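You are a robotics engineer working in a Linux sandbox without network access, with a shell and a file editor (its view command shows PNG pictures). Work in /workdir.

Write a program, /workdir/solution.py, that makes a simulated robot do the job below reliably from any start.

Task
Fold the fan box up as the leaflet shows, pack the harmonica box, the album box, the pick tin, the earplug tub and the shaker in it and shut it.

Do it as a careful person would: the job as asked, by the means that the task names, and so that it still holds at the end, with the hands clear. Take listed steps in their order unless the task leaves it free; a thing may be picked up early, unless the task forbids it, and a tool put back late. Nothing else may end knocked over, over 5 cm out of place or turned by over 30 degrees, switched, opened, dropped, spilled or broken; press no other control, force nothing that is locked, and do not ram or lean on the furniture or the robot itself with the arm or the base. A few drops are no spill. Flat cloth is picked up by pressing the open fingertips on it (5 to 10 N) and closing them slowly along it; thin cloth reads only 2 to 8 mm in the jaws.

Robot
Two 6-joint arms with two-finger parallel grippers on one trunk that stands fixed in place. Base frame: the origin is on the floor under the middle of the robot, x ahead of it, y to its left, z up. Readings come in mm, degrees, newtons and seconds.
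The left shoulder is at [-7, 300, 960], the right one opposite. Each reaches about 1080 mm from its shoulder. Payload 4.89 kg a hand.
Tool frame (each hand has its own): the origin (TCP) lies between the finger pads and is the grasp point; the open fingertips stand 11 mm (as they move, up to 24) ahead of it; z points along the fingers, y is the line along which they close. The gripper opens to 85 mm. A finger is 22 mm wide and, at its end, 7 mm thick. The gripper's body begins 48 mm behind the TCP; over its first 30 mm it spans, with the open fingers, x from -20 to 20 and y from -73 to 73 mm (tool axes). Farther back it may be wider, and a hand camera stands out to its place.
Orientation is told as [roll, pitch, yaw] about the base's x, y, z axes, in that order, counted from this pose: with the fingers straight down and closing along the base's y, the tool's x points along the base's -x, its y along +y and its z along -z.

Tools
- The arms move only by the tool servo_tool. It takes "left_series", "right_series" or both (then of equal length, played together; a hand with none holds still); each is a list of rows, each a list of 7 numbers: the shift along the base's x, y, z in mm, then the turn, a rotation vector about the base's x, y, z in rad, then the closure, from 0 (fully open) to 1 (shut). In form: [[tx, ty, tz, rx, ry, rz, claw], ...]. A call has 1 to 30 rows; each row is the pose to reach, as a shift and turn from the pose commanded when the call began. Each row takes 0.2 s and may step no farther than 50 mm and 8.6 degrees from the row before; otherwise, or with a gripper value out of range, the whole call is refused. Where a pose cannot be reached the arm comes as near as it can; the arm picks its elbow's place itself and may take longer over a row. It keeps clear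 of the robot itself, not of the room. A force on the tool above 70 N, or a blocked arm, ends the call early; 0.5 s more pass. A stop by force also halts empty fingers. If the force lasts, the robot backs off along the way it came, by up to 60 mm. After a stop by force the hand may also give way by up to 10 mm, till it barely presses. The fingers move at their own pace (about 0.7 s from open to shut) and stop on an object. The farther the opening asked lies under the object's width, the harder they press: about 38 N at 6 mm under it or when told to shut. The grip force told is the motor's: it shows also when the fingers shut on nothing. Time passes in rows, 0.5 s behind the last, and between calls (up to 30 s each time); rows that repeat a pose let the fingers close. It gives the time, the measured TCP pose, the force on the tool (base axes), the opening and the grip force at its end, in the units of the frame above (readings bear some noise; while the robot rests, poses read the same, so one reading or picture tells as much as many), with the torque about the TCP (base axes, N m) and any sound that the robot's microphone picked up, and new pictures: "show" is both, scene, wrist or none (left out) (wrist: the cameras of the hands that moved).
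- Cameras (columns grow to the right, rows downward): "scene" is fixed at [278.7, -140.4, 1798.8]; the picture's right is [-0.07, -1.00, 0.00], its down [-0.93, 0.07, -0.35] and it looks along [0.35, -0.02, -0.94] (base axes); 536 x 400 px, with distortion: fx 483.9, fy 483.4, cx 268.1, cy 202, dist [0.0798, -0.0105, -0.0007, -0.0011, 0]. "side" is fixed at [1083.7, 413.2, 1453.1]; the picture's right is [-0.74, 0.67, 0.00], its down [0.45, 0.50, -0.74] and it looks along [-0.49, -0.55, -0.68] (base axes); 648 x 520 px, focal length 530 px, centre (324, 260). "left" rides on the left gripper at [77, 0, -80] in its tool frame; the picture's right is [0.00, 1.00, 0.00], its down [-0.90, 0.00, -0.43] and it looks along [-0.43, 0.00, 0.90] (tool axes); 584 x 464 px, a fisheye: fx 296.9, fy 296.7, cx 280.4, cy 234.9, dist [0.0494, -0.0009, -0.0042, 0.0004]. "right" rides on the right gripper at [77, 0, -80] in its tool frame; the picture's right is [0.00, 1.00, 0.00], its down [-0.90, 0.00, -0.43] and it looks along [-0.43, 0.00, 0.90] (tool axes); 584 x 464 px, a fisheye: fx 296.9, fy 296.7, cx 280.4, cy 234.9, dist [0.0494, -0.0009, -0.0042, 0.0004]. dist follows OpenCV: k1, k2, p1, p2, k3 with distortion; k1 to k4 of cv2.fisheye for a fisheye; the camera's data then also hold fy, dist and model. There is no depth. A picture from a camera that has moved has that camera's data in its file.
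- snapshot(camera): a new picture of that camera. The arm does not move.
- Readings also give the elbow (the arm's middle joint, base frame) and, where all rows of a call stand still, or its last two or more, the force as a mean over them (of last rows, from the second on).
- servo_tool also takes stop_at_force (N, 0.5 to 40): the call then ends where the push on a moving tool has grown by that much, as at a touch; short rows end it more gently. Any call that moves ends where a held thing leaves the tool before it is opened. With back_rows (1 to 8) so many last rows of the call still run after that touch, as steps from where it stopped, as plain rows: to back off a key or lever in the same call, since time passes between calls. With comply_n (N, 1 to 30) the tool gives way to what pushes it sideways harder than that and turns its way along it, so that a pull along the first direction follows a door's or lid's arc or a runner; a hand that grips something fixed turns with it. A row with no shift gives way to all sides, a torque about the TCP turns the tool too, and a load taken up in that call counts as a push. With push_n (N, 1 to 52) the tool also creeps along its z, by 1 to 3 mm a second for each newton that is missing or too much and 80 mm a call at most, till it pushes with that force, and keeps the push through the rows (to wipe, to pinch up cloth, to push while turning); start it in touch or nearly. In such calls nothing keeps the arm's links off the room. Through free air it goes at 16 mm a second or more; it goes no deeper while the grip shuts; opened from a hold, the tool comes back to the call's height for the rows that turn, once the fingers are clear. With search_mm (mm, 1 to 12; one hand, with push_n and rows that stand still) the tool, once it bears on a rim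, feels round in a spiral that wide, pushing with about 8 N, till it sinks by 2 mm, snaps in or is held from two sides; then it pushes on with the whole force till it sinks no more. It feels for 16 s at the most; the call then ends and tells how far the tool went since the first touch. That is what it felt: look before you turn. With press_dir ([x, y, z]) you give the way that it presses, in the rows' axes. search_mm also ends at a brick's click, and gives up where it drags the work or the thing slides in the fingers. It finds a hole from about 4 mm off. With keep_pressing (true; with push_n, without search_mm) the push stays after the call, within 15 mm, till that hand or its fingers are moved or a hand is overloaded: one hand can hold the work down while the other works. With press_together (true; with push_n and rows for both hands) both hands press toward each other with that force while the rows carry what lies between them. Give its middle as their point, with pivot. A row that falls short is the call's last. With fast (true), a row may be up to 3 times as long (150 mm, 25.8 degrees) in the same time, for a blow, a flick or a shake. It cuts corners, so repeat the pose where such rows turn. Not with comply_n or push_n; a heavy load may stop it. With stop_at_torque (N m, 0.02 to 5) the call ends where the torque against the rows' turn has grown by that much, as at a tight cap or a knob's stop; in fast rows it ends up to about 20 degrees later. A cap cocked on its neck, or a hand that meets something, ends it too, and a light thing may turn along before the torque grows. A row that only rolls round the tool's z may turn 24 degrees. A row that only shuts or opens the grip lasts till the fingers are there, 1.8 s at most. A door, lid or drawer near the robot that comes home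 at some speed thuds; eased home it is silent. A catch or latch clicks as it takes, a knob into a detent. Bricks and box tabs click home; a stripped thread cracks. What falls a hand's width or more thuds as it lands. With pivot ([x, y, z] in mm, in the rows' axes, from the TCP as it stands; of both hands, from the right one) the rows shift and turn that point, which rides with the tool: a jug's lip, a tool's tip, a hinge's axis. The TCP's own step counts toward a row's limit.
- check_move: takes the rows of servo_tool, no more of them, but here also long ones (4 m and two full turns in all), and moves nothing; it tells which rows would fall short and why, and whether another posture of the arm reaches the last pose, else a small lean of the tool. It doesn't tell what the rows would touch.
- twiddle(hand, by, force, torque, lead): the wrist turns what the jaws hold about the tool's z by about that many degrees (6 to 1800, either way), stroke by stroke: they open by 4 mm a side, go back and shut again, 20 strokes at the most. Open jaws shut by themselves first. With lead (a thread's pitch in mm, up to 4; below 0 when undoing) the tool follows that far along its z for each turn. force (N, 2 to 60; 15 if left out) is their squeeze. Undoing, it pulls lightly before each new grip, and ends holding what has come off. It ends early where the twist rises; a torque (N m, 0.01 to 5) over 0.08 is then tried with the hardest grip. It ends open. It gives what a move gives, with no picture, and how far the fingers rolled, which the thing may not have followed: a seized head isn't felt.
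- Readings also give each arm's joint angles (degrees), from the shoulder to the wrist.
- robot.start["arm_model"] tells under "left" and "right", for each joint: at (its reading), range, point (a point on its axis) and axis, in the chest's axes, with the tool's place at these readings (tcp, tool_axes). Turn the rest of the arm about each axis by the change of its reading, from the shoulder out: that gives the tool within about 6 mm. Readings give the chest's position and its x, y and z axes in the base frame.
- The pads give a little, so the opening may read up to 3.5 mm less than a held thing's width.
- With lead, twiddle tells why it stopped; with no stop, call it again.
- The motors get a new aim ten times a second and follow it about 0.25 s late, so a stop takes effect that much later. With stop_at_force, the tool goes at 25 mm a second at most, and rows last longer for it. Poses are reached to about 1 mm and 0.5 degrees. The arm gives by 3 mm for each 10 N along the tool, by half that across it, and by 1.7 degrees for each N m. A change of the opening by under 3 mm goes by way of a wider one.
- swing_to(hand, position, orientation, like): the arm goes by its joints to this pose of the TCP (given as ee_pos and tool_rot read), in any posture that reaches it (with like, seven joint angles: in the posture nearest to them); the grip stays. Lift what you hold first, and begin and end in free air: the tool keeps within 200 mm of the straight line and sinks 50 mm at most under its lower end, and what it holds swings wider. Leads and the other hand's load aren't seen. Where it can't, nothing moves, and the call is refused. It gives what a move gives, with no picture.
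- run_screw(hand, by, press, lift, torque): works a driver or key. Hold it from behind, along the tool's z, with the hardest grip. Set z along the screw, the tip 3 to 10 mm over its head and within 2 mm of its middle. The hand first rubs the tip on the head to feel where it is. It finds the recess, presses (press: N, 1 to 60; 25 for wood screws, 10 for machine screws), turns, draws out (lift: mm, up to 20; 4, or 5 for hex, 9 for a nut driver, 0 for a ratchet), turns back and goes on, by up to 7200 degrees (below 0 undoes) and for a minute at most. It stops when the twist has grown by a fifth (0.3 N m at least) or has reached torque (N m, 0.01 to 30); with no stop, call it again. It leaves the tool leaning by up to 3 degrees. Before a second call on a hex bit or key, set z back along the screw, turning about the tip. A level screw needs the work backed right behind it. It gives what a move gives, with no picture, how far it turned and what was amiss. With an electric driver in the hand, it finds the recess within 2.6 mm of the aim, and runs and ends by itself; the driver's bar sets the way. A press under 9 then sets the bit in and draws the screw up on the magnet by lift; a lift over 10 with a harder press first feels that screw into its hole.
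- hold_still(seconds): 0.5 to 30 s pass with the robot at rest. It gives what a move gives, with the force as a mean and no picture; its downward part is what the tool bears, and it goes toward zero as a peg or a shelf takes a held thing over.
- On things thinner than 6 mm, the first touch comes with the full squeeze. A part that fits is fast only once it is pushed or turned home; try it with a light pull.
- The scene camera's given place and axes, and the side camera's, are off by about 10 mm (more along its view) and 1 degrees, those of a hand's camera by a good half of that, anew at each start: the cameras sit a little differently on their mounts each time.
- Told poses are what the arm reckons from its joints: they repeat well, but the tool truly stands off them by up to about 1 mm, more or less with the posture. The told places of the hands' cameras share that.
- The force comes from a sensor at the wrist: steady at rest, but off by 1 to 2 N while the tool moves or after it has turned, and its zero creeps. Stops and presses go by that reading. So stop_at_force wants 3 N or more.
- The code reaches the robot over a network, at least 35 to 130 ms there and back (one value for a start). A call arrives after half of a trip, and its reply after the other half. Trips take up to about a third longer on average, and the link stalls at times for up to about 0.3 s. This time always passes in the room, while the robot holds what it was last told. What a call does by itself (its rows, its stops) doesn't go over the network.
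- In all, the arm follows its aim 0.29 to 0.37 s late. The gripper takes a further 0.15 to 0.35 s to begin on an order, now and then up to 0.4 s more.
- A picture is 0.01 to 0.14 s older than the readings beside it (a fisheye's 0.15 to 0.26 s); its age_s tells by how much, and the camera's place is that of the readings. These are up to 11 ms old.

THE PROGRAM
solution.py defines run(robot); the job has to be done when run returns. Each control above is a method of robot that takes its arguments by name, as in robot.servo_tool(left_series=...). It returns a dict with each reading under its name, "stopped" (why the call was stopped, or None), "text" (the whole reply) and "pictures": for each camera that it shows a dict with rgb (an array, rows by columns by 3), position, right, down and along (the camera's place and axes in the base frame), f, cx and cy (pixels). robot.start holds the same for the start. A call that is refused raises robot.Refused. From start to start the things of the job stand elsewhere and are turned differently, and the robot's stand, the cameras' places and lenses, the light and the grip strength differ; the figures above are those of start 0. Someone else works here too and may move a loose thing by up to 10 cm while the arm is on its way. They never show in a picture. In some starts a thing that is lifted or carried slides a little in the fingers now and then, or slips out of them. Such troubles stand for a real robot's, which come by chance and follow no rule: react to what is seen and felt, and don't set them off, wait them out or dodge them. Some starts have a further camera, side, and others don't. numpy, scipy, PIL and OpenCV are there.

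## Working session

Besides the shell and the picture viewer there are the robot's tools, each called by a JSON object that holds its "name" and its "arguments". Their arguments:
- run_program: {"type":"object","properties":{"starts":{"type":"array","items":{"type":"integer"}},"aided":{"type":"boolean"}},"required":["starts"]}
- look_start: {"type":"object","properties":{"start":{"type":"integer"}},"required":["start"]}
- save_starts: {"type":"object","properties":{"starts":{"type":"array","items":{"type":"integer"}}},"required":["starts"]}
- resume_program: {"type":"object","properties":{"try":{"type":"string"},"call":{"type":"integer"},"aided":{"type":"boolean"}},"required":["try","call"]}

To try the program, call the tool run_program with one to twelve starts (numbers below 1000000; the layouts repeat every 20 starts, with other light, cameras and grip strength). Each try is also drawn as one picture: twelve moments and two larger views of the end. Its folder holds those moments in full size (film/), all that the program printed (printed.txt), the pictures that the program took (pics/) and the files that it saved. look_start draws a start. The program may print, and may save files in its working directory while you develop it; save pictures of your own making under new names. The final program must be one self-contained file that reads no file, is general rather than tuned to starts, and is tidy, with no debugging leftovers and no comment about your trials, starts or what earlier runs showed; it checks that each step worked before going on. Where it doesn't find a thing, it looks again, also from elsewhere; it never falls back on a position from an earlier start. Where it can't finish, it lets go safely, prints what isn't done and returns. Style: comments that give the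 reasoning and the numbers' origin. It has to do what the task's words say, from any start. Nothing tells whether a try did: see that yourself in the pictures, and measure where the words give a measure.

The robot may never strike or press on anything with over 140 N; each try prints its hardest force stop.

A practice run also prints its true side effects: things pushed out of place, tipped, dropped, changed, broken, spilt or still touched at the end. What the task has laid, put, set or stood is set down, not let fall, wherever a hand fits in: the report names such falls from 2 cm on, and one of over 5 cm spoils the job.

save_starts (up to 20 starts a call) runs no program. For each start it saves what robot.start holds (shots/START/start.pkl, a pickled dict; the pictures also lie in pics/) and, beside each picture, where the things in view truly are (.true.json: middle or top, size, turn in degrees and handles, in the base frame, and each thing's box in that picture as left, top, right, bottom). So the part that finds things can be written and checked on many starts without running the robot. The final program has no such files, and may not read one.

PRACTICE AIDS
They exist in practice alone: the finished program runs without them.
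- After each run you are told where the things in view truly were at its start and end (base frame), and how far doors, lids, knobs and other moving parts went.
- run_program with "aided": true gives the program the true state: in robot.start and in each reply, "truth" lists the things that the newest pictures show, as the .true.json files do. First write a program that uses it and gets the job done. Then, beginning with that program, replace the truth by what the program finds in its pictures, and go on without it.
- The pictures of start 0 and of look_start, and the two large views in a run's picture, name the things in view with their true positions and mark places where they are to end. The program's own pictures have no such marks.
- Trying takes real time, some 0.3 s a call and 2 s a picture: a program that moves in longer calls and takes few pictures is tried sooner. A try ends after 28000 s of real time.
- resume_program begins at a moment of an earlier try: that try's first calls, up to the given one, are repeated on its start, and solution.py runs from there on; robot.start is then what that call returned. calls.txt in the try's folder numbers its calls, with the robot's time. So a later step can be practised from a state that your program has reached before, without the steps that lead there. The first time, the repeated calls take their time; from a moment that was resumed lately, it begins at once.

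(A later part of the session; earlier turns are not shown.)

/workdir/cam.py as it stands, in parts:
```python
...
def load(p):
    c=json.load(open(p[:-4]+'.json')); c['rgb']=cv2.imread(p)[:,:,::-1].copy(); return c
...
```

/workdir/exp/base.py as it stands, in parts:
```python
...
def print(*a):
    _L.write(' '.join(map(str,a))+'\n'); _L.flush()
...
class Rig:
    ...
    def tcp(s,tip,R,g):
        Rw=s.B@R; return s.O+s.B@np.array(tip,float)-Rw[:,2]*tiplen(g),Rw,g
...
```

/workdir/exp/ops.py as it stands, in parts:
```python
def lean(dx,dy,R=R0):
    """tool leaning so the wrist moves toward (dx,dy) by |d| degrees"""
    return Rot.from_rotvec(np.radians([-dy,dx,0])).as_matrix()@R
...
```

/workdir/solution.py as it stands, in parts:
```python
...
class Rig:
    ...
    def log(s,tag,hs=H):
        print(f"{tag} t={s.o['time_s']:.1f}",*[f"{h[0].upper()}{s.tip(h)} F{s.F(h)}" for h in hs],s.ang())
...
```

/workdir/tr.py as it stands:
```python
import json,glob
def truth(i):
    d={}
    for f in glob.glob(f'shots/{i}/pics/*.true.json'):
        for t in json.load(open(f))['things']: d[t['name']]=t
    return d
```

View /workdir/view/a.png

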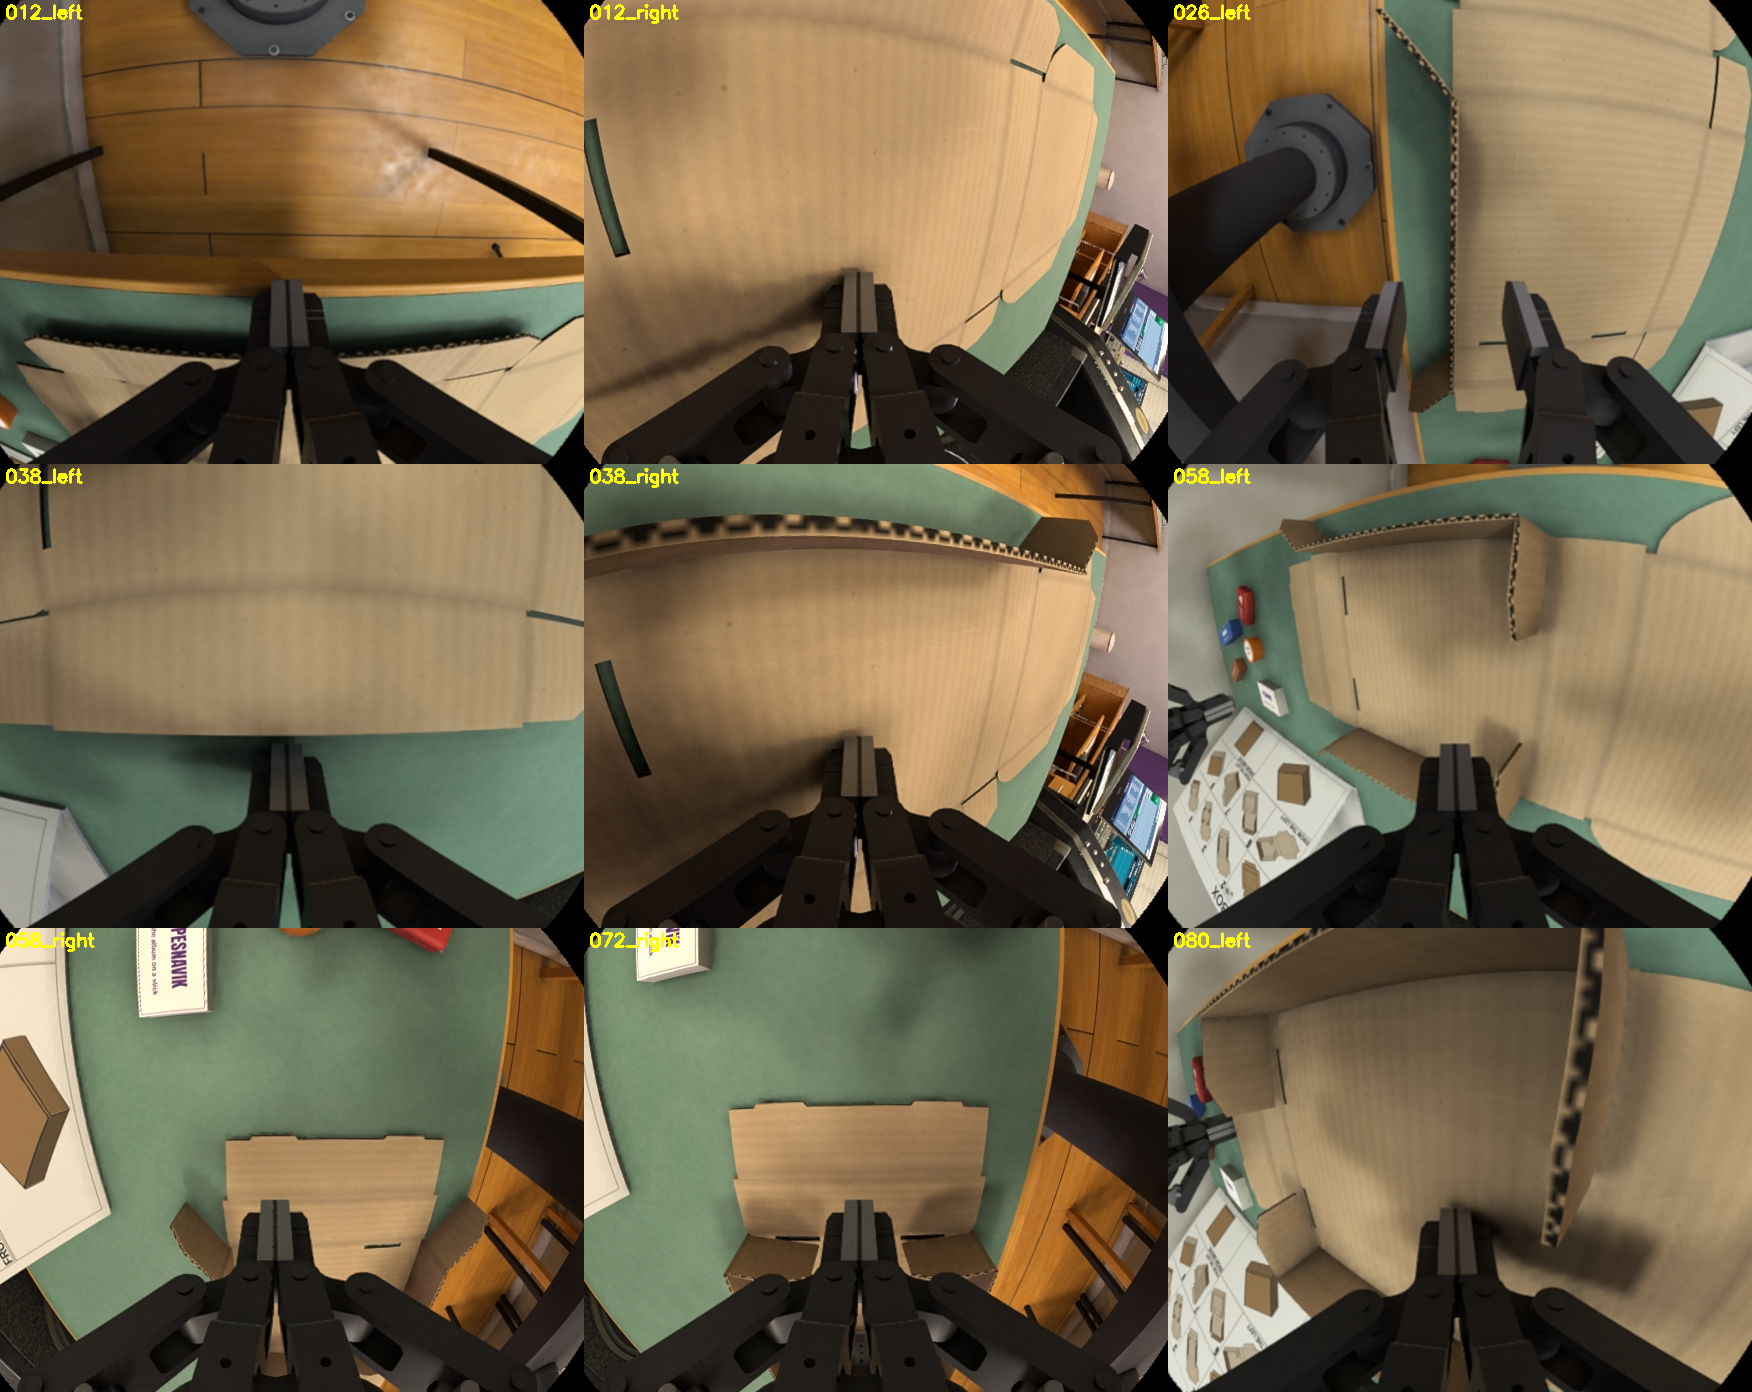

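```bash
cd /workdir && cat runs/017_start3/pics/058_left.json; echo; python3 - <<'E'
import pickle
s=pickle.load(open('shots/3/start.pkl','rb'))
print(s.keys())
for n,p in s['pictures'].items(): print(n,{k:v for k,v in p.items() if k!='rgb'})
E
cat runs/017_start3/calls.txt | head -12; grep -h '!' runs/*/log.txt | sort | uniq -c | sort -rn | head -20 | cut -c1-330
python3 - <<'E'
import cv2,numpy as np,pickle
ims=[]
for i in (1,12,17,22,33,35):
    s=pickle.load(open(f'/workdir/shots/{i}/start.pkl','rb'))
    ims.append(np.hstack([cv2.resize(s['pictures'][c]['rgb'][:,:,::-1],(330,255),interpolation=cv2.INTER_AREA) for c in ('scene','left','right')]))
cv2.imwrite('/workdir/view/a.png',np.hstack([np.vstack(ims[:3]),np.vstack(ims[3:])]))
E
```

```text
{"position": [473.1, 239.3, 915.6], "right": [-0.0004, 0.8192, -0.5736], "down": [0.9034, 0.2463, 0.3511], "along": [0.429, -0.518, -0.7401], "f": 296.9, "cx": 280.4, "cy": 234.9, "fy": 296.7, "dist": [0.0494, -0.0009, -0.0042, 0.0004], "model": "fisheye", "age_s": 0.213}
dict_keys(['stopped', 'text', 'time_s', 'left_ee_pos', 'left_tool_rot', 'left_contact_force', 'left_moment', 'left_finger_gap', 'left_gripper_force', 'left_joint angles', 'left_elbow', 'right_ee_pos', 'right_tool_rot', 'right_contact_force', 'right_moment', 'right_finger_gap', 'right_gripper_force', 'right_joint angles', 'right_elbow', 'chest position', 'chest axes', 'pictures', 'arm_model'])
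scene {'position': array([ 174. ,  -27.5, 2128.9]), 'right': array([-0.0763, -0.9971,  0.    ]), 'down': array([-0.9571,  0.0732, -0.2804]), 'along': array([ 0.2795, -0.0214, -0.9599]), 'f': 528.6, 'cx': 268.1, 'cy': 202.0, 'fy': 528.0, 'dist': array([ 0.0798, -0.0105, -0.0007, -0.0011,  0.    ]), 'model': 'radial', 'age_s': 0.033}
right {'position': array([ 332.1, -383.4, 1110.3]), 'right': array([-0.0015,  1.    , -0.0012]), 'down': array([0.9027, 0.0019, 0.4302]), 'along': array([ 4.302e-01, -4.000e-04, -9.027e-01]), 'f': 296.9, 'cx': 280.4, 'cy': 234.9, 'fy': 296.7, 'dist': array([ 0.0494, -0.0009, -0.0042,  0.0004]), 'model': 'fisheye', 'age_s': 0.187}
left {'position': array([ 482.7,   38.7, 1144.6]), 'right': array([-0.0018,  1.    , -0.0014]), 'down': array([0.9028, 0.0022, 0.4301]), 'along': array([ 4.301e-01, -6.000e-04, -9.028e-01]), 'f': 296.9, 'cx': 280.4, 'cy': 234.9, 'fy': 296.7, 'dist': array([ 0.0494, -0.0009, -0.0042,  0.0004]), 'model': 'fisheye', 'age_s': 0.231}
side {'position': array([1379.2, -159.8, 1808.2]), 'right': array([0.116 , 0.9932, 0.    ]), 'down': array([ 0.7343, -0.0858, -0.6733]), 'along': array([-0.6688,  0.0781, -0.7393]), 'f': 714.3, 'cx': 324.0, 'cy': 260.0, 'age_s': 0.045}
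1 3.1 s servo_tool
2 5.7 s servo_tool
3 8.0 s servo_tool
4 9.8 s servo_tool
5 11.5 s servo_tool
6 15.0 s servo_tool
7 16.9 s servo_tool
8 19.4 s servo_tool
9 22.0 s servo_tool
10 26.3 s servo_tool
11 34.9 s hold_still
12 37.6 s servo_tool
      1    ! ['stopped in row 4 (right hand): the held thing left the tool; the commanded pose is now the measured one'] 'stopped in row 4 (right hand): the held thing left the tool; the commanded pose is now the measured one'
      1    ! ['stopped in row 11 (left hand): the held thing left the tool; the commanded pose is now the measured one']
      1    ! ['heard: click, click'] None
```

View /workdir/view/a.png

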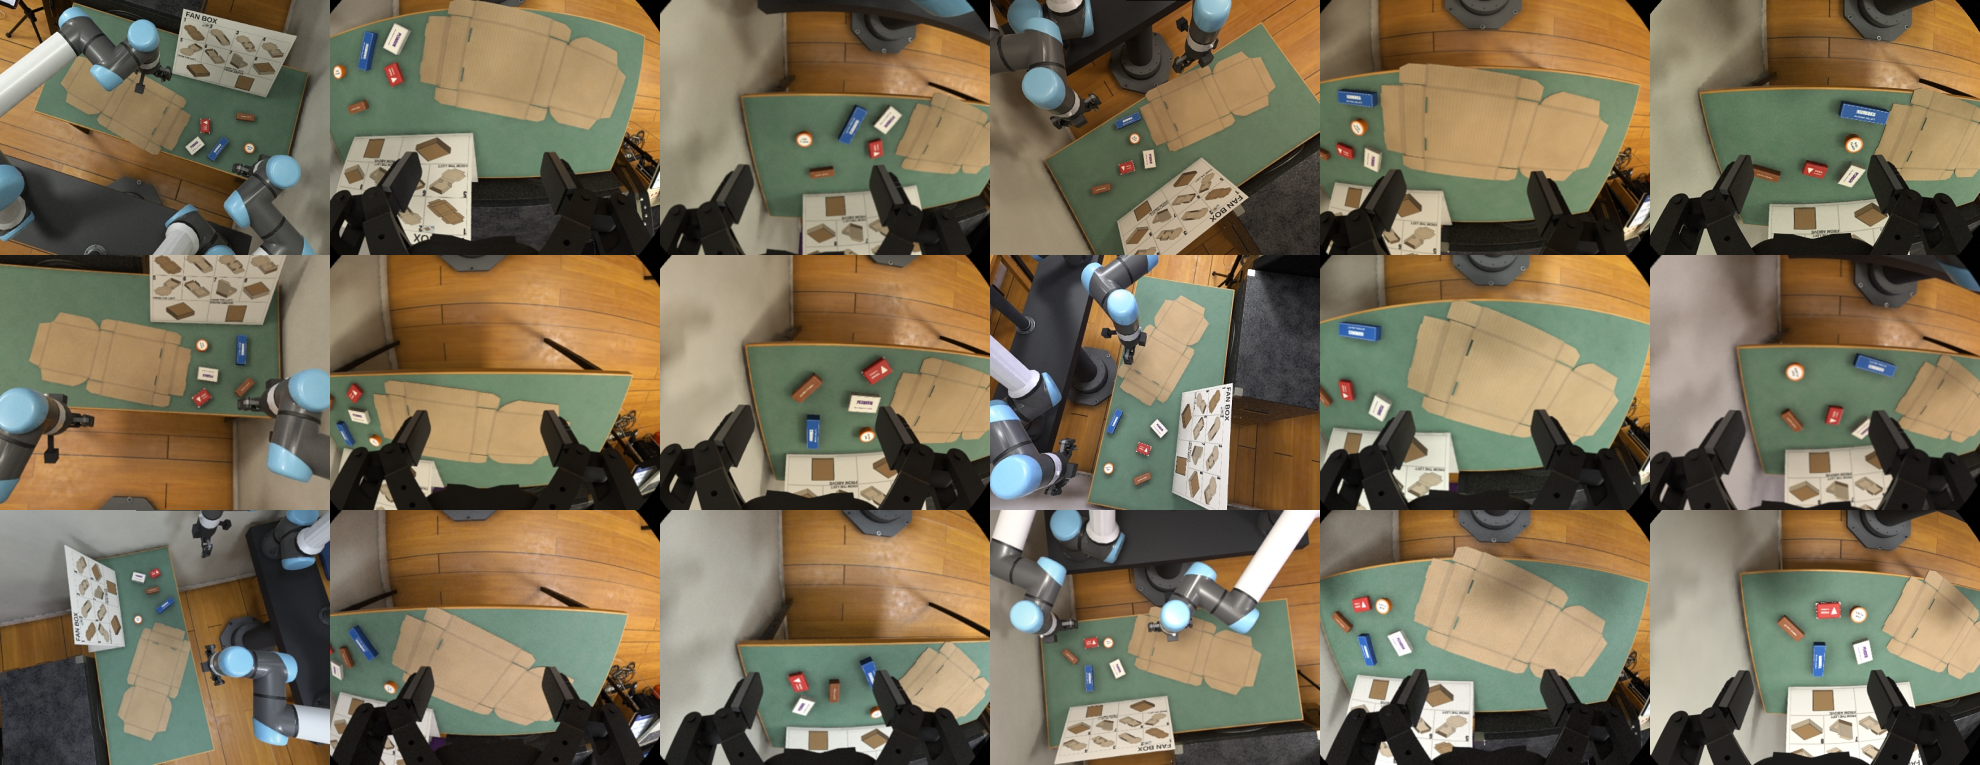

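```bash
mkdir -p /workdir/src && cd /workdir && cat > src/1_model.py <<'E'
"""Fold the fan box as its leaflet shows, pack five things in it and shut it.

Lengths are in mm, angles in degrees, forces in N. Most places are told in the
box frame: its origin lies on the table under the middle of the box's floor,
x points away from the robot, y from the front wall toward the lid, z up.
A hand's place is that of its fingertips, since they do the folding.
"""
import re
from collections import namedtuple

import cv2
import numpy as np
from scipy.spatial.transform import Rotation

LEFT, RIGHT = HANDS = ("left", "right")
NEAR, FAR = -1, 1    # the sign of x
FRONT, BACK = -1, 1  # the sign of y


class Trouble(Exception):
    """A step did not work, and trying it again did not help."""


# ------------------------------------------------------------------ geometry

def turn(axis, degrees):
    return Rotation.from_euler(axis, degrees, degrees=True).as_matrix()


def swing(vector):
    """The rotation matrix of a rotation vector in degrees."""
    return cv2.Rodrigues(np.radians(np.asarray(vector, float)))[0]


def frame(origin, axes):
    matrix = np.eye(4)
    matrix[:3, :3], matrix[:3, 3] = axes, origin
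    return matrix


def level_frame(x, y, z, yaw):
    return frame((x, y, z), swing((0, 0, yaw)))


def apply(matrix, points):
    return np.asarray(points, float) @ matrix[:3, :3].T + matrix[:3, 3]


def unit(vectors):
    return vectors / (np.linalg.norm(vectors, axis=-1, keepdims=True) + 1e-9)


def polar(radius, degrees):
    return radius * np.array([np.cos(np.radians(degrees)), np.sin(np.radians(degrees))])


def span(half, step):
    """Values a step apart from about -half to half, with 0 among them."""
    count = round(half / step)
    return np.arange(-count, count + 1) * float(step)


def grid(*axes):
    return np.stack(np.meshgrid(*axes, indexing="ij"), -1).reshape(-1, len(axes))


def ramp(values, zero, one):
    return np.clip((values - zero) / (one - zero), 0, 1)


# --------------------------------------------------------------- the fan box
# Sizes were measured in rectified hand-camera pictures of the flat blank.

CARD = 2.8                     # thickness
SIDE_X, SIDE_HEIGHT = 91.5, 48.0
EAR_Y = 93.2
WALL_Y = 96.6                  # creases of the front and the back wall
TOP_Y, INNER_Y, FRONT_END = 144.4, 151.1, 197.5
DOUBLE_WALL_Y = -93.3          # the middle of the rolled-over front wall
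LID_Y = 144.8
WING_X, WING_DEPTH = 86.7, 39.8
FLAP_Y, FLAP_DEPTH = 327.5, 38.5
TABLE_Z = 740.0                # a desk's usual height; the survey measures it


class Panel:
    """A convex piece of the blank that hangs by a crease on its parent.

    The crease lies `offset` from the origin along `outward`; a positive angle
    folds the panel up. All is told for the blank lying flat.
    """

    def __init__(self, parent, outward, offset, outline):
        self.parent = parent
        self.outward = np.array([*outward, 0.0])
        self.crease = self.outward * offset + (0, 0, CARD / 2)
        corners = cv2.convexHull(np.float32(outline))[:, 0].astype(float)
        corners = np.c_[corners, np.full(len(corners), CARD / 2)]
        sides = np.roll(corners, -1, 0) - corners
        normals = unit(np.cross(sides, (0, 0, 1)))
        # The panel as half spaces, planes @ point <= limits, to cast rays at.
        self.planes = np.vstack([normals, (0, 0, 1), (0, 0, -1)])
        self.limits = np.r_[np.sum(normals * corners, 1), CARD, 0]
        # Points 5 mm apart along the rim, each with its outward normal.
        counts = np.maximum(np.linalg.norm(sides, axis=1) // 5, 1).astype(int)
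        shares = np.concatenate([(np.arange(n) + 0.5) / n for n in counts])
        self.rim = np.repeat(corners, counts, 0) + np.repeat(sides, counts, 0) * shares[:, None]
        self.normals = np.repeat(normals, counts, 0)

    def fold(self, angle):
        axes = swing(np.cross(self.outward, (0, 0, 1)) * angle)
        return frame(self.crease - axes @ self.crease, axes)


def cut_blank():
    """All panels by name, each after its parent."""
    def across(*half):
        return [(sign * x, y) for x, y in half for sign in (NEAR, FAR)]

    flap_end = FLAP_Y + FLAP_DEPTH
    panels = {
        "floor": Panel(None, (0, 1), 0, across((SIDE_X, -WALL_Y), (SIDE_X, WALL_Y))),
        "front wall": Panel("floor", (0, -1), WALL_Y, across((SIDE_X, -WALL_Y), (SIDE_X, -TOP_Y))),
        "wall top": Panel("front wall", (0, -1), TOP_Y, across((88, -TOP_Y), (88, -INNER_Y))),
        "inner wall": Panel("wall top", (0, -1), INNER_Y, across((88, -INNER_Y), (85, -FRONT_END))),
        "back wall": Panel("floor", (0, 1), WALL_Y, across((SIDE_X, WALL_Y), (SIDE_X, LID_Y))),
        "lid": Panel("back wall", (0, 1), LID_Y, across((WING_X, LID_Y), (WING_X, FLAP_Y))),
        "flap": Panel("lid", (0, 1), FLAP_Y, across((81, FLAP_Y), (81, 347), (70, flap_end))),
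    }
    top, tip = SIDE_X + SIDE_HEIGHT, WING_X + WING_DEPTH
    side = [(SIDE_X, -94.5), (top, -94.5), (top, 94.5), (SIDE_X, 94.5)]
    wing = [(WING_X, 150), (104, 155), (120, 171), (tip, 193), (tip, 304), (WING_X, 319)]
    tab = [(34, -FRONT_END), (66, -FRONT_END), (64, -200.3), (36, -200.3)]
    for x in (NEAR, FAR):
        panels["side", x] = Panel("floor", (x, 0), SIDE_X, np.multiply(side, (x, 1)))
        panels["wing", x] = Panel("lid", (x, 0), WING_X, np.multiply(wing, (x, 1)))
        panels["tab", x] = Panel("inner wall", (0, -1), FRONT_END, np.multiply(tab, (x, 1)))
        for y, end in ((FRONT, 153.5), (BACK, 147.5)):
            ear = [(94, EAR_Y), (137.5, EAR_Y), (137.5, end - 18), (127.5, end), (94, end)]
            panels["ear", x, y] = Panel(("side", x), (0, y), EAR_Y, np.multiply(ear, (x, y)))
    return panels


PANELS = cut_blank()
PLACE_KEYS = ("x", "y", "z", "yaw")


def box_frame(state):
    """A state maps PLACE_KEYS, the creases and the camera errors to numbers."""
    return level_frame(*(state[key] for key in PLACE_KEYS))


def panel_frames(state):
    frames = {None: box_frame(state)}
    for name, panel in PANELS.items():
        angle = state.get(name)
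        frames[name] = frames[panel.parent] @ panel.fold(angle) if angle else frames[panel.parent]
    return frames


def first_hit(frames, eye, targets):
    """Where rays first meet the box: 0 at the eye, 1 at the target, inf if never."""
    nearest = np.full(len(targets), np.inf)
    for name, panel in PANELS.items():
        inverse = np.linalg.inv(frames[name])
        start = apply(inverse, eye)
        rates = (apply(inverse, targets) - start) @ panel.planes.T + 1e-12
        times = (panel.limits - panel.planes @ start) / rates
        enter = np.where(rates < 0, times, 0).max(1)
        leave = np.where(rates > 0, times, np.inf).min(1)
        nearest = np.where(enter < leave, np.minimum(nearest, enter), nearest)
    return nearest


def silhouette(frames, eye):
    """The points of the box that stand out against the background from the eye.

    Gives their panels' numbers, their places on the flat blank, and in the base
    frame the direction of their edge and that toward the background. Slits
    under 6 mm are left out: they show shadow, not the table.
    """
    owners, flat, world, along = [], [], [], []
    for number, (name, panel) in enumerate(PANELS.items()):
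        for face in (-CARD / 2, CARD / 2):
            owners.append(np.full(len(panel.rim), number))
            flat.append(panel.rim + (0, 0, face))
            world.append(apply(frames[name], flat[-1]))
            along.append(np.cross(panel.normals, (0, 0, 1)) @ frames[name][:3, :3].T)
    owners, flat, world, along = map(np.concatenate, (owners, flat, world, along))
    across = unit(np.cross(along, world - eye))
    free = {by: np.isinf(first_hit(frames, eye, world + by * across)) for by in (-6, -0.1, 0.1, 6)}
    sign = 1 * (free[0.1] & free[6]) - 1 * (free[-0.1] & free[-6])
    keep = sign != 0
    return owners[keep], flat[keep], along[keep], (across * sign[:, None])[keep]


def in_world(frames, owners, flat):
    matrices = np.array([frames[name] for name in PANELS])[owners]
    return np.einsum("nij,nj->ni", matrices[:, :3, :3], flat) + matrices[:, :3, 3]


E
cat > src/2_vision.py <<'E'
# ------------------------------------------------------------------ pictures

def sample(image, pixels):
    """The image's values at (column, row) pairs; 0 outside it."""
    flat = np.float32(np.clip(pixels, -9, 9999)).reshape(-1, 2)
    padded = np.pad(flat, ((0, 1024 - len(flat) % 1024), (0, 0))).reshape(-1, 1024, 2)
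    values = cv2.remap(image, padded, None, cv2.INTER_LINEAR)
    return values.ravel()[:len(flat)].reshape(np.shape(pixels)[:-1])


class View:
    """A picture with its camera, and what its colours tell.

    Cast and brightness differ from picture to picture, so each colour is taken
    as a log ratio to the green table top in the same picture: `warm` for red
    over green, `yellow` for green over blue, `light` for green alone. Card then
    reads about (0.37, 0.11, 0.2), and the table spreads by 0.06 about zero.
    """

    def __init__(self, camera, picture):
        self.camera, self.lens = camera, picture
        self.told = frame(picture["position"],
                          np.transpose([picture[key] for key in ("right", "down", "along")]))
        rgb = np.float32(picture["rgb"])
        # 6 grey levels are added so that the grain in black gives no colour.
        red, green, blue = cv2.split(np.log(cv2.GaussianBlur(rgb, (0, 0), 0.8) + 6))
        warm, yellow = red - green, green - blue
        greenish = (warm < -0.03) & (yellow > -0.03) & (yellow - warm > 0.22) & (green > 3.9)
        if greenish.sum() < 500:
            greenish = warm <= np.percentile(warm, 1)
        self.warm, self.yellow, self.light = (
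            channel - np.median(channel[greenish]) for channel in (warm, yellow, green))
        lit = ramp(self.light, -1.5, -1.1)
        self.table = lit * ramp(np.hypot(self.warm, 0.6 * self.yellow), 0.2, 0.12)
        self.card = ramp(self.light, -1.1, -0.8) * ramp(self.warm, 0.22, 0.3) * ramp(self.yellow, -0.06, 0.02)
        # Linear in the table's share of a pixel: 1 on the table, 0 on card of
        # any brightness. Its steepest rise is the edge, to a fraction of a pixel.
        balanced = rgb / np.median(rgb[greenish], axis=0)
        self.share = (1.45 * balanced[..., 1] - balanced[..., 0]) / 0.45

    def pose(self, state):
        """The camera's frame, with the error of its mount taken out."""
        error = [state.get((self.camera, axis), 0.0) for axis in range(6)]
        return self.told @ frame(error[:3], swing(error[3:]))

    def eye(self, state):
        return self.pose(state)[:3, 3]

    def project(self, state, points):
        """Pixels of base-frame points, by OpenCV's fisheye model."""
        x, y, z = np.moveaxis(apply(np.linalg.inv(self.pose(state)), points), -1, 0)
        radius = np.hypot(x, y) + 1e-9
        angle = np.arctan2(radius, z)
        scale = angle * np.polyval([*self.lens["dist"][::-1], 1], np.minimum(angle, 1.6) ** 2) / radius
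        return np.stack([self.lens["f"] * x * scale + self.lens["cx"],
                         self.lens["fy"] * y * scale + self.lens["cy"]], -1)


# ----------------------------------------------------------- finding the box

Edges = namedtuple("Edges view owners flat normals pixels missed")


def match_edges(view, state, reach):
    """Look up to `reach` pixels across the box's outline for card next to table.

    `missed` counts the points where the picture plainly says otherwise. Points
    behind the fingers or in front of the room's floor count neither way.
    """
    frames = panel_frames(state)
    owners, flat, along, outward = silhouette(frames, view.eye(state))
    world = in_world(frames, owners, flat)
    pixels = view.project(state, world)
    tangents = unit(view.project(state, world + along) - pixels)
    normals = tangents[:, ::-1] * (1, -1)
    normals *= np.sign(np.sum(normals * (view.project(state, world + outward) - pixels), 1))[:, None]
    steps = span(reach, 0.5)

    def profile(image, ahead):
        line = pixels[:, None] + normals[:, None] * (steps + ahead)[:, None]
        return np.mean([sample(image, line + tangents[:, None] * by) for by in (-1.5, 0, 1.5)], 0)

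    # The dark cut edge of the card may be 6 pixels wide; card lies behind it.
    inside = np.maximum(profile(view.card, -3), profile(view.card, -8))
    plausible = (profile(view.table, 3) > 0.6) & (profile(view.table, -3) < 0.4) & (inside > 0.5)
    rise = np.maximum(profile(view.share, 0.75) - profile(view.share, -0.75), 0)
    best = np.argmax(rise * plausible, 1)
    weights = rise ** 2 * (np.abs(steps - steps[best, None]) <= 1.5) + 1e-9
    offsets = weights @ steps / weights.sum(1)
    found = (rise * plausible).max(1) > 0.08
    missed = ~found & (sample(view.table, pixels - 4 * normals) > 0.6)
    pixels = pixels + normals * offsets[:, None]
    return Edges(view, owners[found], flat[found], normals[found], pixels[found], missed.sum())


def edge_errors(matches, state):
    frames = panel_frames(state)
    return np.concatenate([
        np.sum((m.view.project(state, in_world(frames, m.owners, m.flat)) - m.pixels) * m.normals, 1)
        for m in matches])


Fit = namedtuple("Fit state count share")


def fit_outline(views, state, spreads, reaches=(12, 6, 3)):
    """Adjust the state's entries named in `spreads` till the outline fits.

    Each spread says how far that entry may be off. Gauss-Newton steps with
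    Cauchy weights keep stray edges from counting. The fit tells how many
    points of the outline, and what share of them, agree within 1.5 pixels.
    """
    keys, scales = list(spreads), np.array(list(spreads.values()), float)
    start = np.array([state.get(key, 0.0) for key in keys])

    def changed(change):
        return {**state, **dict(zip(keys, start + change * scales))}

    change = np.zeros(len(keys))
    for reach in reaches:
        matches = [match_edges(view, changed(change), reach) for view in views]
        errors = edge_errors(matches, changed(change))
        slopes = np.transpose([edge_errors(matches, changed(change + 0.01 * nudge)) - errors
                               for nudge in np.eye(len(keys))]) / 0.01
        for _ in range(8):
            weighted = slopes.T / (1 + (4 * errors / reach) ** 2)
            step = np.linalg.solve(weighted @ slopes + np.eye(len(keys)), -weighted @ errors - change)
            change, errors = change + step, errors + slopes @ step
    count = int(np.sum(np.abs(errors) < 1.5))
    return Fit(changed(change), count, count / (len(errors) + sum(m.missed for m in matches) + 1))


def search_box(views, state, distance, degrees):
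    """Try places and turns round the given one, coarse to fine; give the best.

    A place scores where card lies just inside the panels' rims and table just
    outside, and loses where table shows inside.
    """
    frames = panel_frames({**state, "x": 0, "y": 0, "z": 0, "yaw": 0})
    for step in (24, 8, 3):
        depth = max(0.7 * step, 4)
        pairs = [np.vstack([apply(frames[name], panel.rim + by * panel.normals)
                            for name, panel in PANELS.items()])[::6] for by in (-depth, depth)]
        places = grid(span(distance, step), span(distance, step), [0]) + box_frame(state)[:3, 3]
        # 0.22 degrees move the blank's ends, 260 mm from its middle, by 1 mm.
        yaws = state["yaw"] + span(degrees, 0.22 * step)
        scores = np.zeros((len(yaws), len(places)))
        for row, yaw in zip(scores, yaws):
            points = (pairs @ turn("z", yaw).T)[:, None] + places[:, None]
            for view in views:
                inner, outer = view.project(state, points)
                row += np.sum(sample(view.card, inner) * sample(view.table, outer)
                              - sample(view.table, inner), 1)
        yaw, place = np.unravel_index(scores.argmax(), scores.shape)
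        state = {**state, "x": places[place, 0], "y": places[place, 1], "yaw": yaws[yaw]}
        distance, degrees = 1.4 * step, 0.35 * step
    return state


E
cat > build <<'E'
#!/bin/bash
# build [extra dev files]: main.py = final program; solution.py = main + extras
cd /workdir; cat src/[0-9]_*.py > main.py; cat main.py "$@" > solution.py; python3 -m py_compile solution.py
E
chmod +x build; ./build; cat > t1.py <<'E'
from main import *
import pickle,time,sys
from tr import truth
for i in range(0,40):
    s=pickle.load(open(f'shots/{i}/start.pkl','rb')); t=time.time()
    V=[View(c,s['pictures'][c]) for c in HANDS]
    st=search_box(V,dict(x=650,y=0,z=740,yaw=0),240,50); t1=time.time()-t
    sp=dict(x=20,y=20,z=1,yaw=5); sp.update({(c,k):(6 if k<3 else .7) for c in HANDS for k in range(6)})
    f=fit_outline(V,st,sp,(16,12,6,3)); b=truth(i)['fan box']
    print(i,np.round([st['x']-b['centre'][0],st['y']-b['centre'][1],st['yaw']-b['yaw']],1),np.round([f.state['x']-b['centre'][0],f.state['y']-b['centre'][1],f.state['yaw']-b['yaw']],1),f.count,round(f.share,2),round(t1,1),round(time.time()-t-t1,1),np.round([f.state['left',k] for k in range(6)],1))
E
python3 t1.py
```

```text
Traceback (most recent call last):
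  File "/workdir/t1.py", line 1, in <module>
    from main import *
  File "/workdir/main.py", line 262, in <module>
    Edges = namedtuple("Edges view owners flat normals pixels missed")
TypeError: namedtuple() missing 1 required positional argument: 'field_names'
```

```bash
cd /workdir && sed -i 's/namedtuple("Edges view/namedtuple("Edges", "view/; s/namedtuple("Fit state/namedtuple("Fit", "state/' src/2_vision.py && ./build && python3 t1.py
```

```text
0 [-5.   1.   0.7] [-3.8 -3.   0.5] 412 0.96 0.9 0.4 [-2.7  0.6 -3.8 -0.8  0.2 -0.2]
1 [-11.   -6.    0.1] [-5.4 -6.9  0.3] 472 0.97 0.8 0.4 [-0.8  1.6  4.1 -0.3  0.1 -0. ]
2 [ 6.   1.  -0.1] [ 4.3 -1.3 -0.4] 452 0.95 0.8 0.4 [-2.1 -1.2  4.2 -0.1 -0.4 -0.2]
3 [-7.  -4.   0.1] [-2.8 -0.   0.4] 509 0.95 0.8 0.4 [-2.6 -4.4  7.7 -0.5  0.2  0.1]
4 [ 6.  12.  -0.4] [-2.2  2.2 -0.2] 393 0.95 0.8 0.4 [-1.7 -2.4  8.1  0.3 -0.1 -0.3]
5 [-6.   1.   0.6] [-1.7 -0.1  0.7] 408 0.96 0.6 0.3 [-1.1 -1.2 -0.6 -0.9  0.  -0.4]
6 [ 4.  -3.   0.2] [-2.4 -0.2 -0.1] 423 0.96 0.6 0.3 [-0.5 -5.2  2.2 -0.1  0.7 -0.1]
7 [ 3.  -6.  -0.8] [-3.5 -2.1 -0.3] 470 0.97 0.6 0.4 [-2.4 -3.4 16.1 -0.6  0.2 -0.3]
8 [-1.  -6.   0.1] [ 1.4 -3.8  0.3] 349 0.97 0.8 0.4 [ 4.1  2.7 -0.9  0.  -0.2 -0.3]
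9 [-6.  -7.   0.2] [-2.1 -0.1  0.2] 514 0.95 1.0 0.5 [ 0.2 -3.5 11.3 -0.3 -0.2 -0.1]
10 [-3.  -4.  -0.6] [-1.7 -2.8 -0.4] 522 0.97 0.9 0.3 [-0.8 -2.2  3.3 -0.5 -0.  -0. ]
11 [-10.    2.    0.5] [-3.2  0.3  0.4] 486 0.96 0.8 0.4 [-3.7  1.3  7.  -0.5 -0.3 -0.2]
12 [-8.   0.  -0.1] [-5.8 -4.8 -0.6] 421 0.98 0.8 0.4 [-1.3 -1.  -4.6 -0.4 -0.1  0.4]
13 [ 9.   6.  -0.1] [ 1.6 -2.2  0.1] 536 0.97 0.8 0.4 [-1.5 -4.9  5.7  0.1  0.4  0.2]
14 [2.  5.  1.2] [-3.4  1.1  0.8] 512 0.97 0.8 0.4 [ 3.5 -1.5  7.   0.3 -0.   0.1]
15 [ 1.   2.  -0.9] [-3.3  1.5 -0.1] 422 0.94 0.8 0.3 [-0.7 -2.3  9.3  0.3 -0.7 -0. ]
16 [-12.   0.  -1.] [-8.5 -0.8 -0.7] 372 0.99 0.8 0.4 [-2.3 -1.6  5.3 -0.5  0.6 -0.3]
17 [-1.   2.   0.2] [1.9 1.3 0. ] 408 0.99 1.0 0.4 [-1.1  2.1 -4.4 -0.2  0.1 -0.2]
18 [ 6.   6.  -0.5] [ 1.2 -0.6 -0.3] 392 0.94 0.7 0.4 [-1.2 -2.5 -1.9  0.  -0.5 -0.5]
19 [ 7.  -5.  -0.9] [ 3.7 -3.6 -0.5] 551 0.96 0.7 0.4 [-1.7 -3.1 -1.2 -0.   0.3  0.1]
20 [0. 3. 0.] [ 1.5 -1.1  0.4] 456 0.98 0.6 0.4 [ -2.9   2.7 -10.6   0.    0.2   0.3]
21 [ 5.  -6.  -0.3] [ 7.  -4.3  0.2] 413 0.95 0.7 0.4 [-2.2  0.2 -8.   0.1 -0.1  0.4]
22 [-2.  -1.  -0.8] [-1.7 -3.7 -0.5] 397 0.95 0.7 0.3 [ 4.5 -5.9  9.6 -0.1  0.4  0.1]
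23 [ 1.   4.  -0.6] [-2.6 -4.4 -0.2] 463 0.96 0.7 0.4 [-1.8 -8.8  7.2 -0.5 -0.2  0.5]
24 [6.  1.  0.2] [-0.3 -2.1 -0.3] 414 0.94 0.6 0.3 [-3.3 -5.2  0.1  0.1  0.   0.4]
25 [ 3.   1.  -0.1] [1.7 3.1 0.3] 466 0.97 0.6 0.3 [-5.8 -0.5  3.9 -0.   0.4 -0.4]
26 [ 4.  -3.   0.6] [-3.  -0.5 -0.1] 460 0.96 0.7 0.4 [-1.8 -2.1 -6.9  0.4  0.3  0.6]
27 [-3.   2.  -0.8] [ 1.4  1.7 -0. ] 375 0.97 0.6 0.4 [-2.5  1.9  4.4 -0.2  0.  -0.4]
28 [ 7.  -4.   1.2] [ 5.8 -4.8  0.9] 382 0.98 0.6 0.3 [ 0.8  2.7 -7.   0.5 -0.2 -0.1]
29 [-8.   1.   0.2] [-7.9  2.2 -0.2] 425 0.95 0.6 0.3 [ 1.8 -1.9  7.7 -0.3  0.8  0.3]
30 [ 0.  -6.  -0.3] [-0.1 -3.2 -0.6] 519 0.97 0.7 0.3 [ 0.9 -1.1  5.3 -0.3  0.3  0.2]
31 [6.  0.  0.3] [0.8 0.7 0.5] 505 0.97 0.6 0.4 [-1.6 -1.7 -3.7  0.3  0.1 -0.1]
32 [-3.  -3.  -0.1] [-3.8  1.9 -0.1] 498 0.97 0.7 0.3 [-6.8 -3.1 10.7  0.1 -0.2 -0.7]
33 [-4.  -5.   0.5] [-7.9 -4.4  0.1] 506 0.97 0.7 0.3 [ 0.  -2.3 -1.4  0.1  0.1  0.6]
34 [-3.  -8.   0.1] [-3.4 -1.3  0.4] 469 0.98 0.6 0.3 [ 1.3  2.   2.2  0.3  0.4 -0. ]
35 [ 2.   6.  -0.2] [0.3 1.5 0. ] 457 0.97 0.6 0.3 [-1.4 -2.1 -1.9  0.  -0.2 -0.2]
36 [ 1. 11. -1.] [-3.2  0.6 -0.7] 373 0.98 0.8 0.4 [-3.  -7.5  4.7 -0.  -0.1  0.1]
37 [2.  7.  0.8] [-2.7  2.6  0.3] 487 0.99 0.7 0.3 [-0.7 -0.1  2.9  0.  -0.3  0.1]
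38 [-2.   3.   0.1] [-0.9  2.9 -0.2] 390 0.95 0.6 0.3 [-1.4 -0.2  3.1 -0.  -0.1  0.2]
39 [ 4.  -8.  -0.4] [ 2.3 -1.2  0.2] 503 0.96 0.7 0.3 [-1.4 -6.3  8.5 -0.2  0.1  0.3]
```

```bash
cd /workdir && cat > src/4_arms.py <<'E'
# ---------------------------------------------------------------------- arms

STIFFNESS = 2.8   # N per mm by which a fingertip is kept from its aim
FINGER = 11.0     # half a finger's width
OPEN = 85.0
DOWN = np.diag([-1.0, 1.0, -1.0])

Pose = namedtuple("Pose", "place axes gap", defaults=[0])


def tool(yaw=0, lean=(0, 0)):
    """Fingers down, turned by yaw, the wrist leaning toward x and y by so much.

    At yaw 0 the fingers close along y, with the camera on the robot's side.
    """
    return swing((-lean[1], lean[0], 0)) @ turn("z", yaw) @ DOWN


def tip_length(gap):
    """How far the tips stand ahead of the TCP: they swing on 57.5 mm links."""
    return np.sqrt(57.5 ** 2 - (gap / 2 - 5.7) ** 2) - 33


class Arms:
    """Moves the fingertips through poses that are told in `self.frame`."""

    def __init__(self, robot):
        self.robot, self.reply = robot, robot.start
        self.frame = np.eye(4)
        self.clicks = 0
        self.aims = {hand: self.reading(hand) for hand in HANDS}

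    def reading(self, hand):
        return Pose(np.array(self.reply[f"{hand}_ee_pos"], float),
                    turn("xyz", self.reply[f"{hand}_tool_rot"]) @ DOWN,
                    min(self.reply[f"{hand}_finger_gap"], OPEN))

    def to_tcp(self, pose):
        axes = self.frame[:3, :3] @ pose.axes
        return Pose(apply(self.frame, pose.place) - axes[:, 2] * tip_length(pose.gap), axes, pose.gap)

    def to_tip(self, tcp):
        inverse = np.linalg.inv(self.frame)
        return Pose(apply(inverse, tcp.place + tcp.axes[:, 2] * tip_length(tcp.gap)),
                    inverse[:3, :3] @ tcp.axes, tcp.gap)

    def measured(self, hand):
        return self.to_tip(self.reading(hand))

    def aim(self, hand, shift=(0, 0, 0)):
        pose = self.to_tip(self.aims[hand])
        return pose._replace(place=pose.place + shift)

    def raised(self, hand, height):
        return self.aim(hand, (0, 0, max(0, height - self.aim(hand).place[2])))

    def force(self, hand):
        """Its zero shifts by 3 to 4 N as the tool turns, so use differences."""
        told = self.reply.get(f"{hand}_mean force", self.reply[f"{hand}_contact_force"])
        return self.frame[:3, :3].T @ told

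    def take(self, reply):
        self.reply = reply
        self.clicks += reply["text"].count("click")

    def wait(self, seconds):
        self.take(self.robot.hold_still(seconds=seconds))

    def rows(self, ways, step):
        """TCP poses along the ways, at most `step` mm and 7.5 degrees apart."""
        rows = {hand: [self.aims[hand]] for hand in ways}
        for leg in range(max(map(len, ways.values()))):
            legs = {}
            for hand, way in ways.items():
                start, end = rows[hand][-1], self.to_tcp(way[min(leg, len(way) - 1)])
                legs[hand] = start, end, Rotation.from_matrix(end.axes @ start.axes.T).as_rotvec(degrees=True)
            count = 1 + int(max(max(np.linalg.norm(end.place - start.place) / step, np.linalg.norm(twist) / 7.5)
                                for start, end, twist in legs.values()))
            for hand, (start, end, twist) in legs.items():
                rows[hand] += [Pose(start.place + (end.place - start.place) * share,
                                    swing(twist * share) @ start.axes,
                                    start.gap + (end.gap - start.gap) * share)
                               for share in np.arange(1, count + 1) / count]
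        return {hand: poses[1:] for hand, poses in rows.items()}

    def encode(self, hand, pose):
        aim = self.aims[hand]
        twist = Rotation.from_matrix(pose.axes @ aim.axes.T).as_rotvec()
        return np.r_[pose.place - aim.place, twist, np.clip(1 - pose.gap / OPEN, 0, 1)].tolist()

    def move(self, ways, step=35, rest=1, carrying=False, **options):
        """Move each hand through its list of poses; tell if it got to the end.

        It doesn't at a touch that `stop_at_force` asked for, or where a carried
        thing slips out. Card that yields between the fingers is also reported as
        a thing leaving the tool; then the move is taken up again, and the other
        hand is given back the press that every stop takes from it.
        """
        rows = {hand: poses + poses[-1:] * rest for hand, poses in self.rows(ways, step).items()}
        done, total = 0, max(map(len, rows.values()))
        while done < total:
            chunks = {hand: poses[done:done + 30] for hand, poses in rows.items()}
            series = {f"{hand}_series": [self.encode(hand, pose) for pose in poses]
                      for hand, poses in chunks.items()}
            self.take(self.robot.servo_tool(**series, **options))
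            stop = self.reply["stopped"]
            if not stop:
                self.aims.update({hand: poses[-1] for hand, poses in chunks.items()})
                done += 30
                continue
            row = re.search(r"in row (\d+)", stop)
            done = min(done + (int(row[1]) if row else 1), total - 1)
            for hand in HANDS:
                rows.setdefault(hand, [self.aims[hand]] * total)
                self.aims[hand] = self.reading(hand)._replace(gap=rows[hand][done].gap)
            if carrying or "stop_at_force" in options:
                return False
            if "left the tool" not in stop:
                raise Trouble(f"a move was {stop}")
        return True

    def go(self, hand, *poses, **options):
        return self.move({hand: poses}, **options)

    def grip(self, hand, gap):
        """Open or close the fingers with their tips kept in place; gives the gap."""
        self.go(hand, self.aim(hand)._replace(gap=gap), rest=4)
        return self.measured(hand).gap

    def view(self, hand):
        return View(hand, self.robot.snapshot(camera=hand)["pictures"][hand])


E
cat > src/5_job.py <<'E'
# ------------------------------------------------------------------- the job

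MOUNT_SPREADS = {(hand, axis): 6.0 if axis < 3 else 0.7 for hand in HANDS for axis in range(6)}


class Job:
    def __init__(self, robot):
        self.robot, self.arms = robot, Arms(robot)

    def adopt(self, state):
        self.state = state
        self.arms.frame = box_frame(state)

    def survey(self):
        arms = self.arms
        views = [View(hand, self.robot.start["pictures"][hand]) for hand in HANDS]
        state = search_box(views, dict(x=650, y=0, z=TABLE_Z, yaw=0), 240, 50)
        self.adopt(state)
        arms.frame = box_frame({**state, "yaw": 0})
        for left, right in ((Pose((70, 170, 170), tool()), Pose((70, -300, 190), tool())),
                            (Pose((0, 170, 130), tool(-90)), Pose((0, -150, 130), tool(90))),
                            (Pose((0, 260, 130), tool(-90)), Pose((30, -50, 110), tool(0))),
                            (Pose((0, 150, 110), tool(0, (0, 30))), Pose((0, -80, 110), tool(0, (0, -35)))),
                            (Pose((0, 60, 120), tool()), Pose((0, -120, 110), tool(0, (0, -35))))):
            arms.move({LEFT: [left], RIGHT: [right]}, rest=2)
            views += [arms.view(hand) for hand in HANDS]


def run(robot):
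    Job(robot).survey()
E
cat > dev.py <<'E'


# ======== development wrapper (never part of the final program)
import pickle as _pk, time as _time, traceback as _tb
np.set_printoptions(precision=1, suppress=True, linewidth=200)
_L = open('log.txt', 'w')
def _log(*a):
    _L.write(' '.join(map(str, a)) + '\n'); _L.flush()
_SH = {'left side':'LS','right side':'RS','left front ear':'LFE','right front ear':'RFE','left back ear':'LBE','right back ear':'RBE','front wall':'FW','wall top':'WT','inner wall':'IW','back wall':'BW','lid':'LID','left lid wing':'LW','right lid wing':'RW','lid flap':'FL'}
class _Spy:
    def __init__(s, robot):
        s.r = robot; s.start = robot.start; s.n = 0; s.rec = []; s.T = {}; s.keep('start', robot.start)
    def keep(s, name, o):
        s.cur = {t['name']: t for t in o.get('truth') or []}; s.T.update(s.cur); s.o = o
        s.rec.append(dict(n=s.n, call=name, cams=list(o.get('pictures') or {}), **{k: v for k, v in o.items() if k not in ('pictures', 'arm_model')}))
        ex = [l for l in o['text'].split('\n') if not l.startswith(('time_s', 'left_', 'right_', 'chest', 'left joints', 'right joints'))]
        if ex and name not in ('start', 'snapshot'): _log('   !', s.n, ex)
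    def __getattr__(s, name):
        def call(**k):
            o = getattr(s.r, name)(**k); s.n += 1; s.keep(name, o); return o
        return call
_run = run
def run(robot):
    global _S
    _S = _Spy(robot); t = _time.time()
    try: _run(_S)
    except Exception: _log(_tb.format_exc()); print(_tb.format_exc())
    finally:
        _pk.dump(_S.rec, open('rec.pkl', 'wb')); _log('real', _time.ctime(t), round(_time.time() - t))
E
./build dev.py
```

```text
(no output)
```

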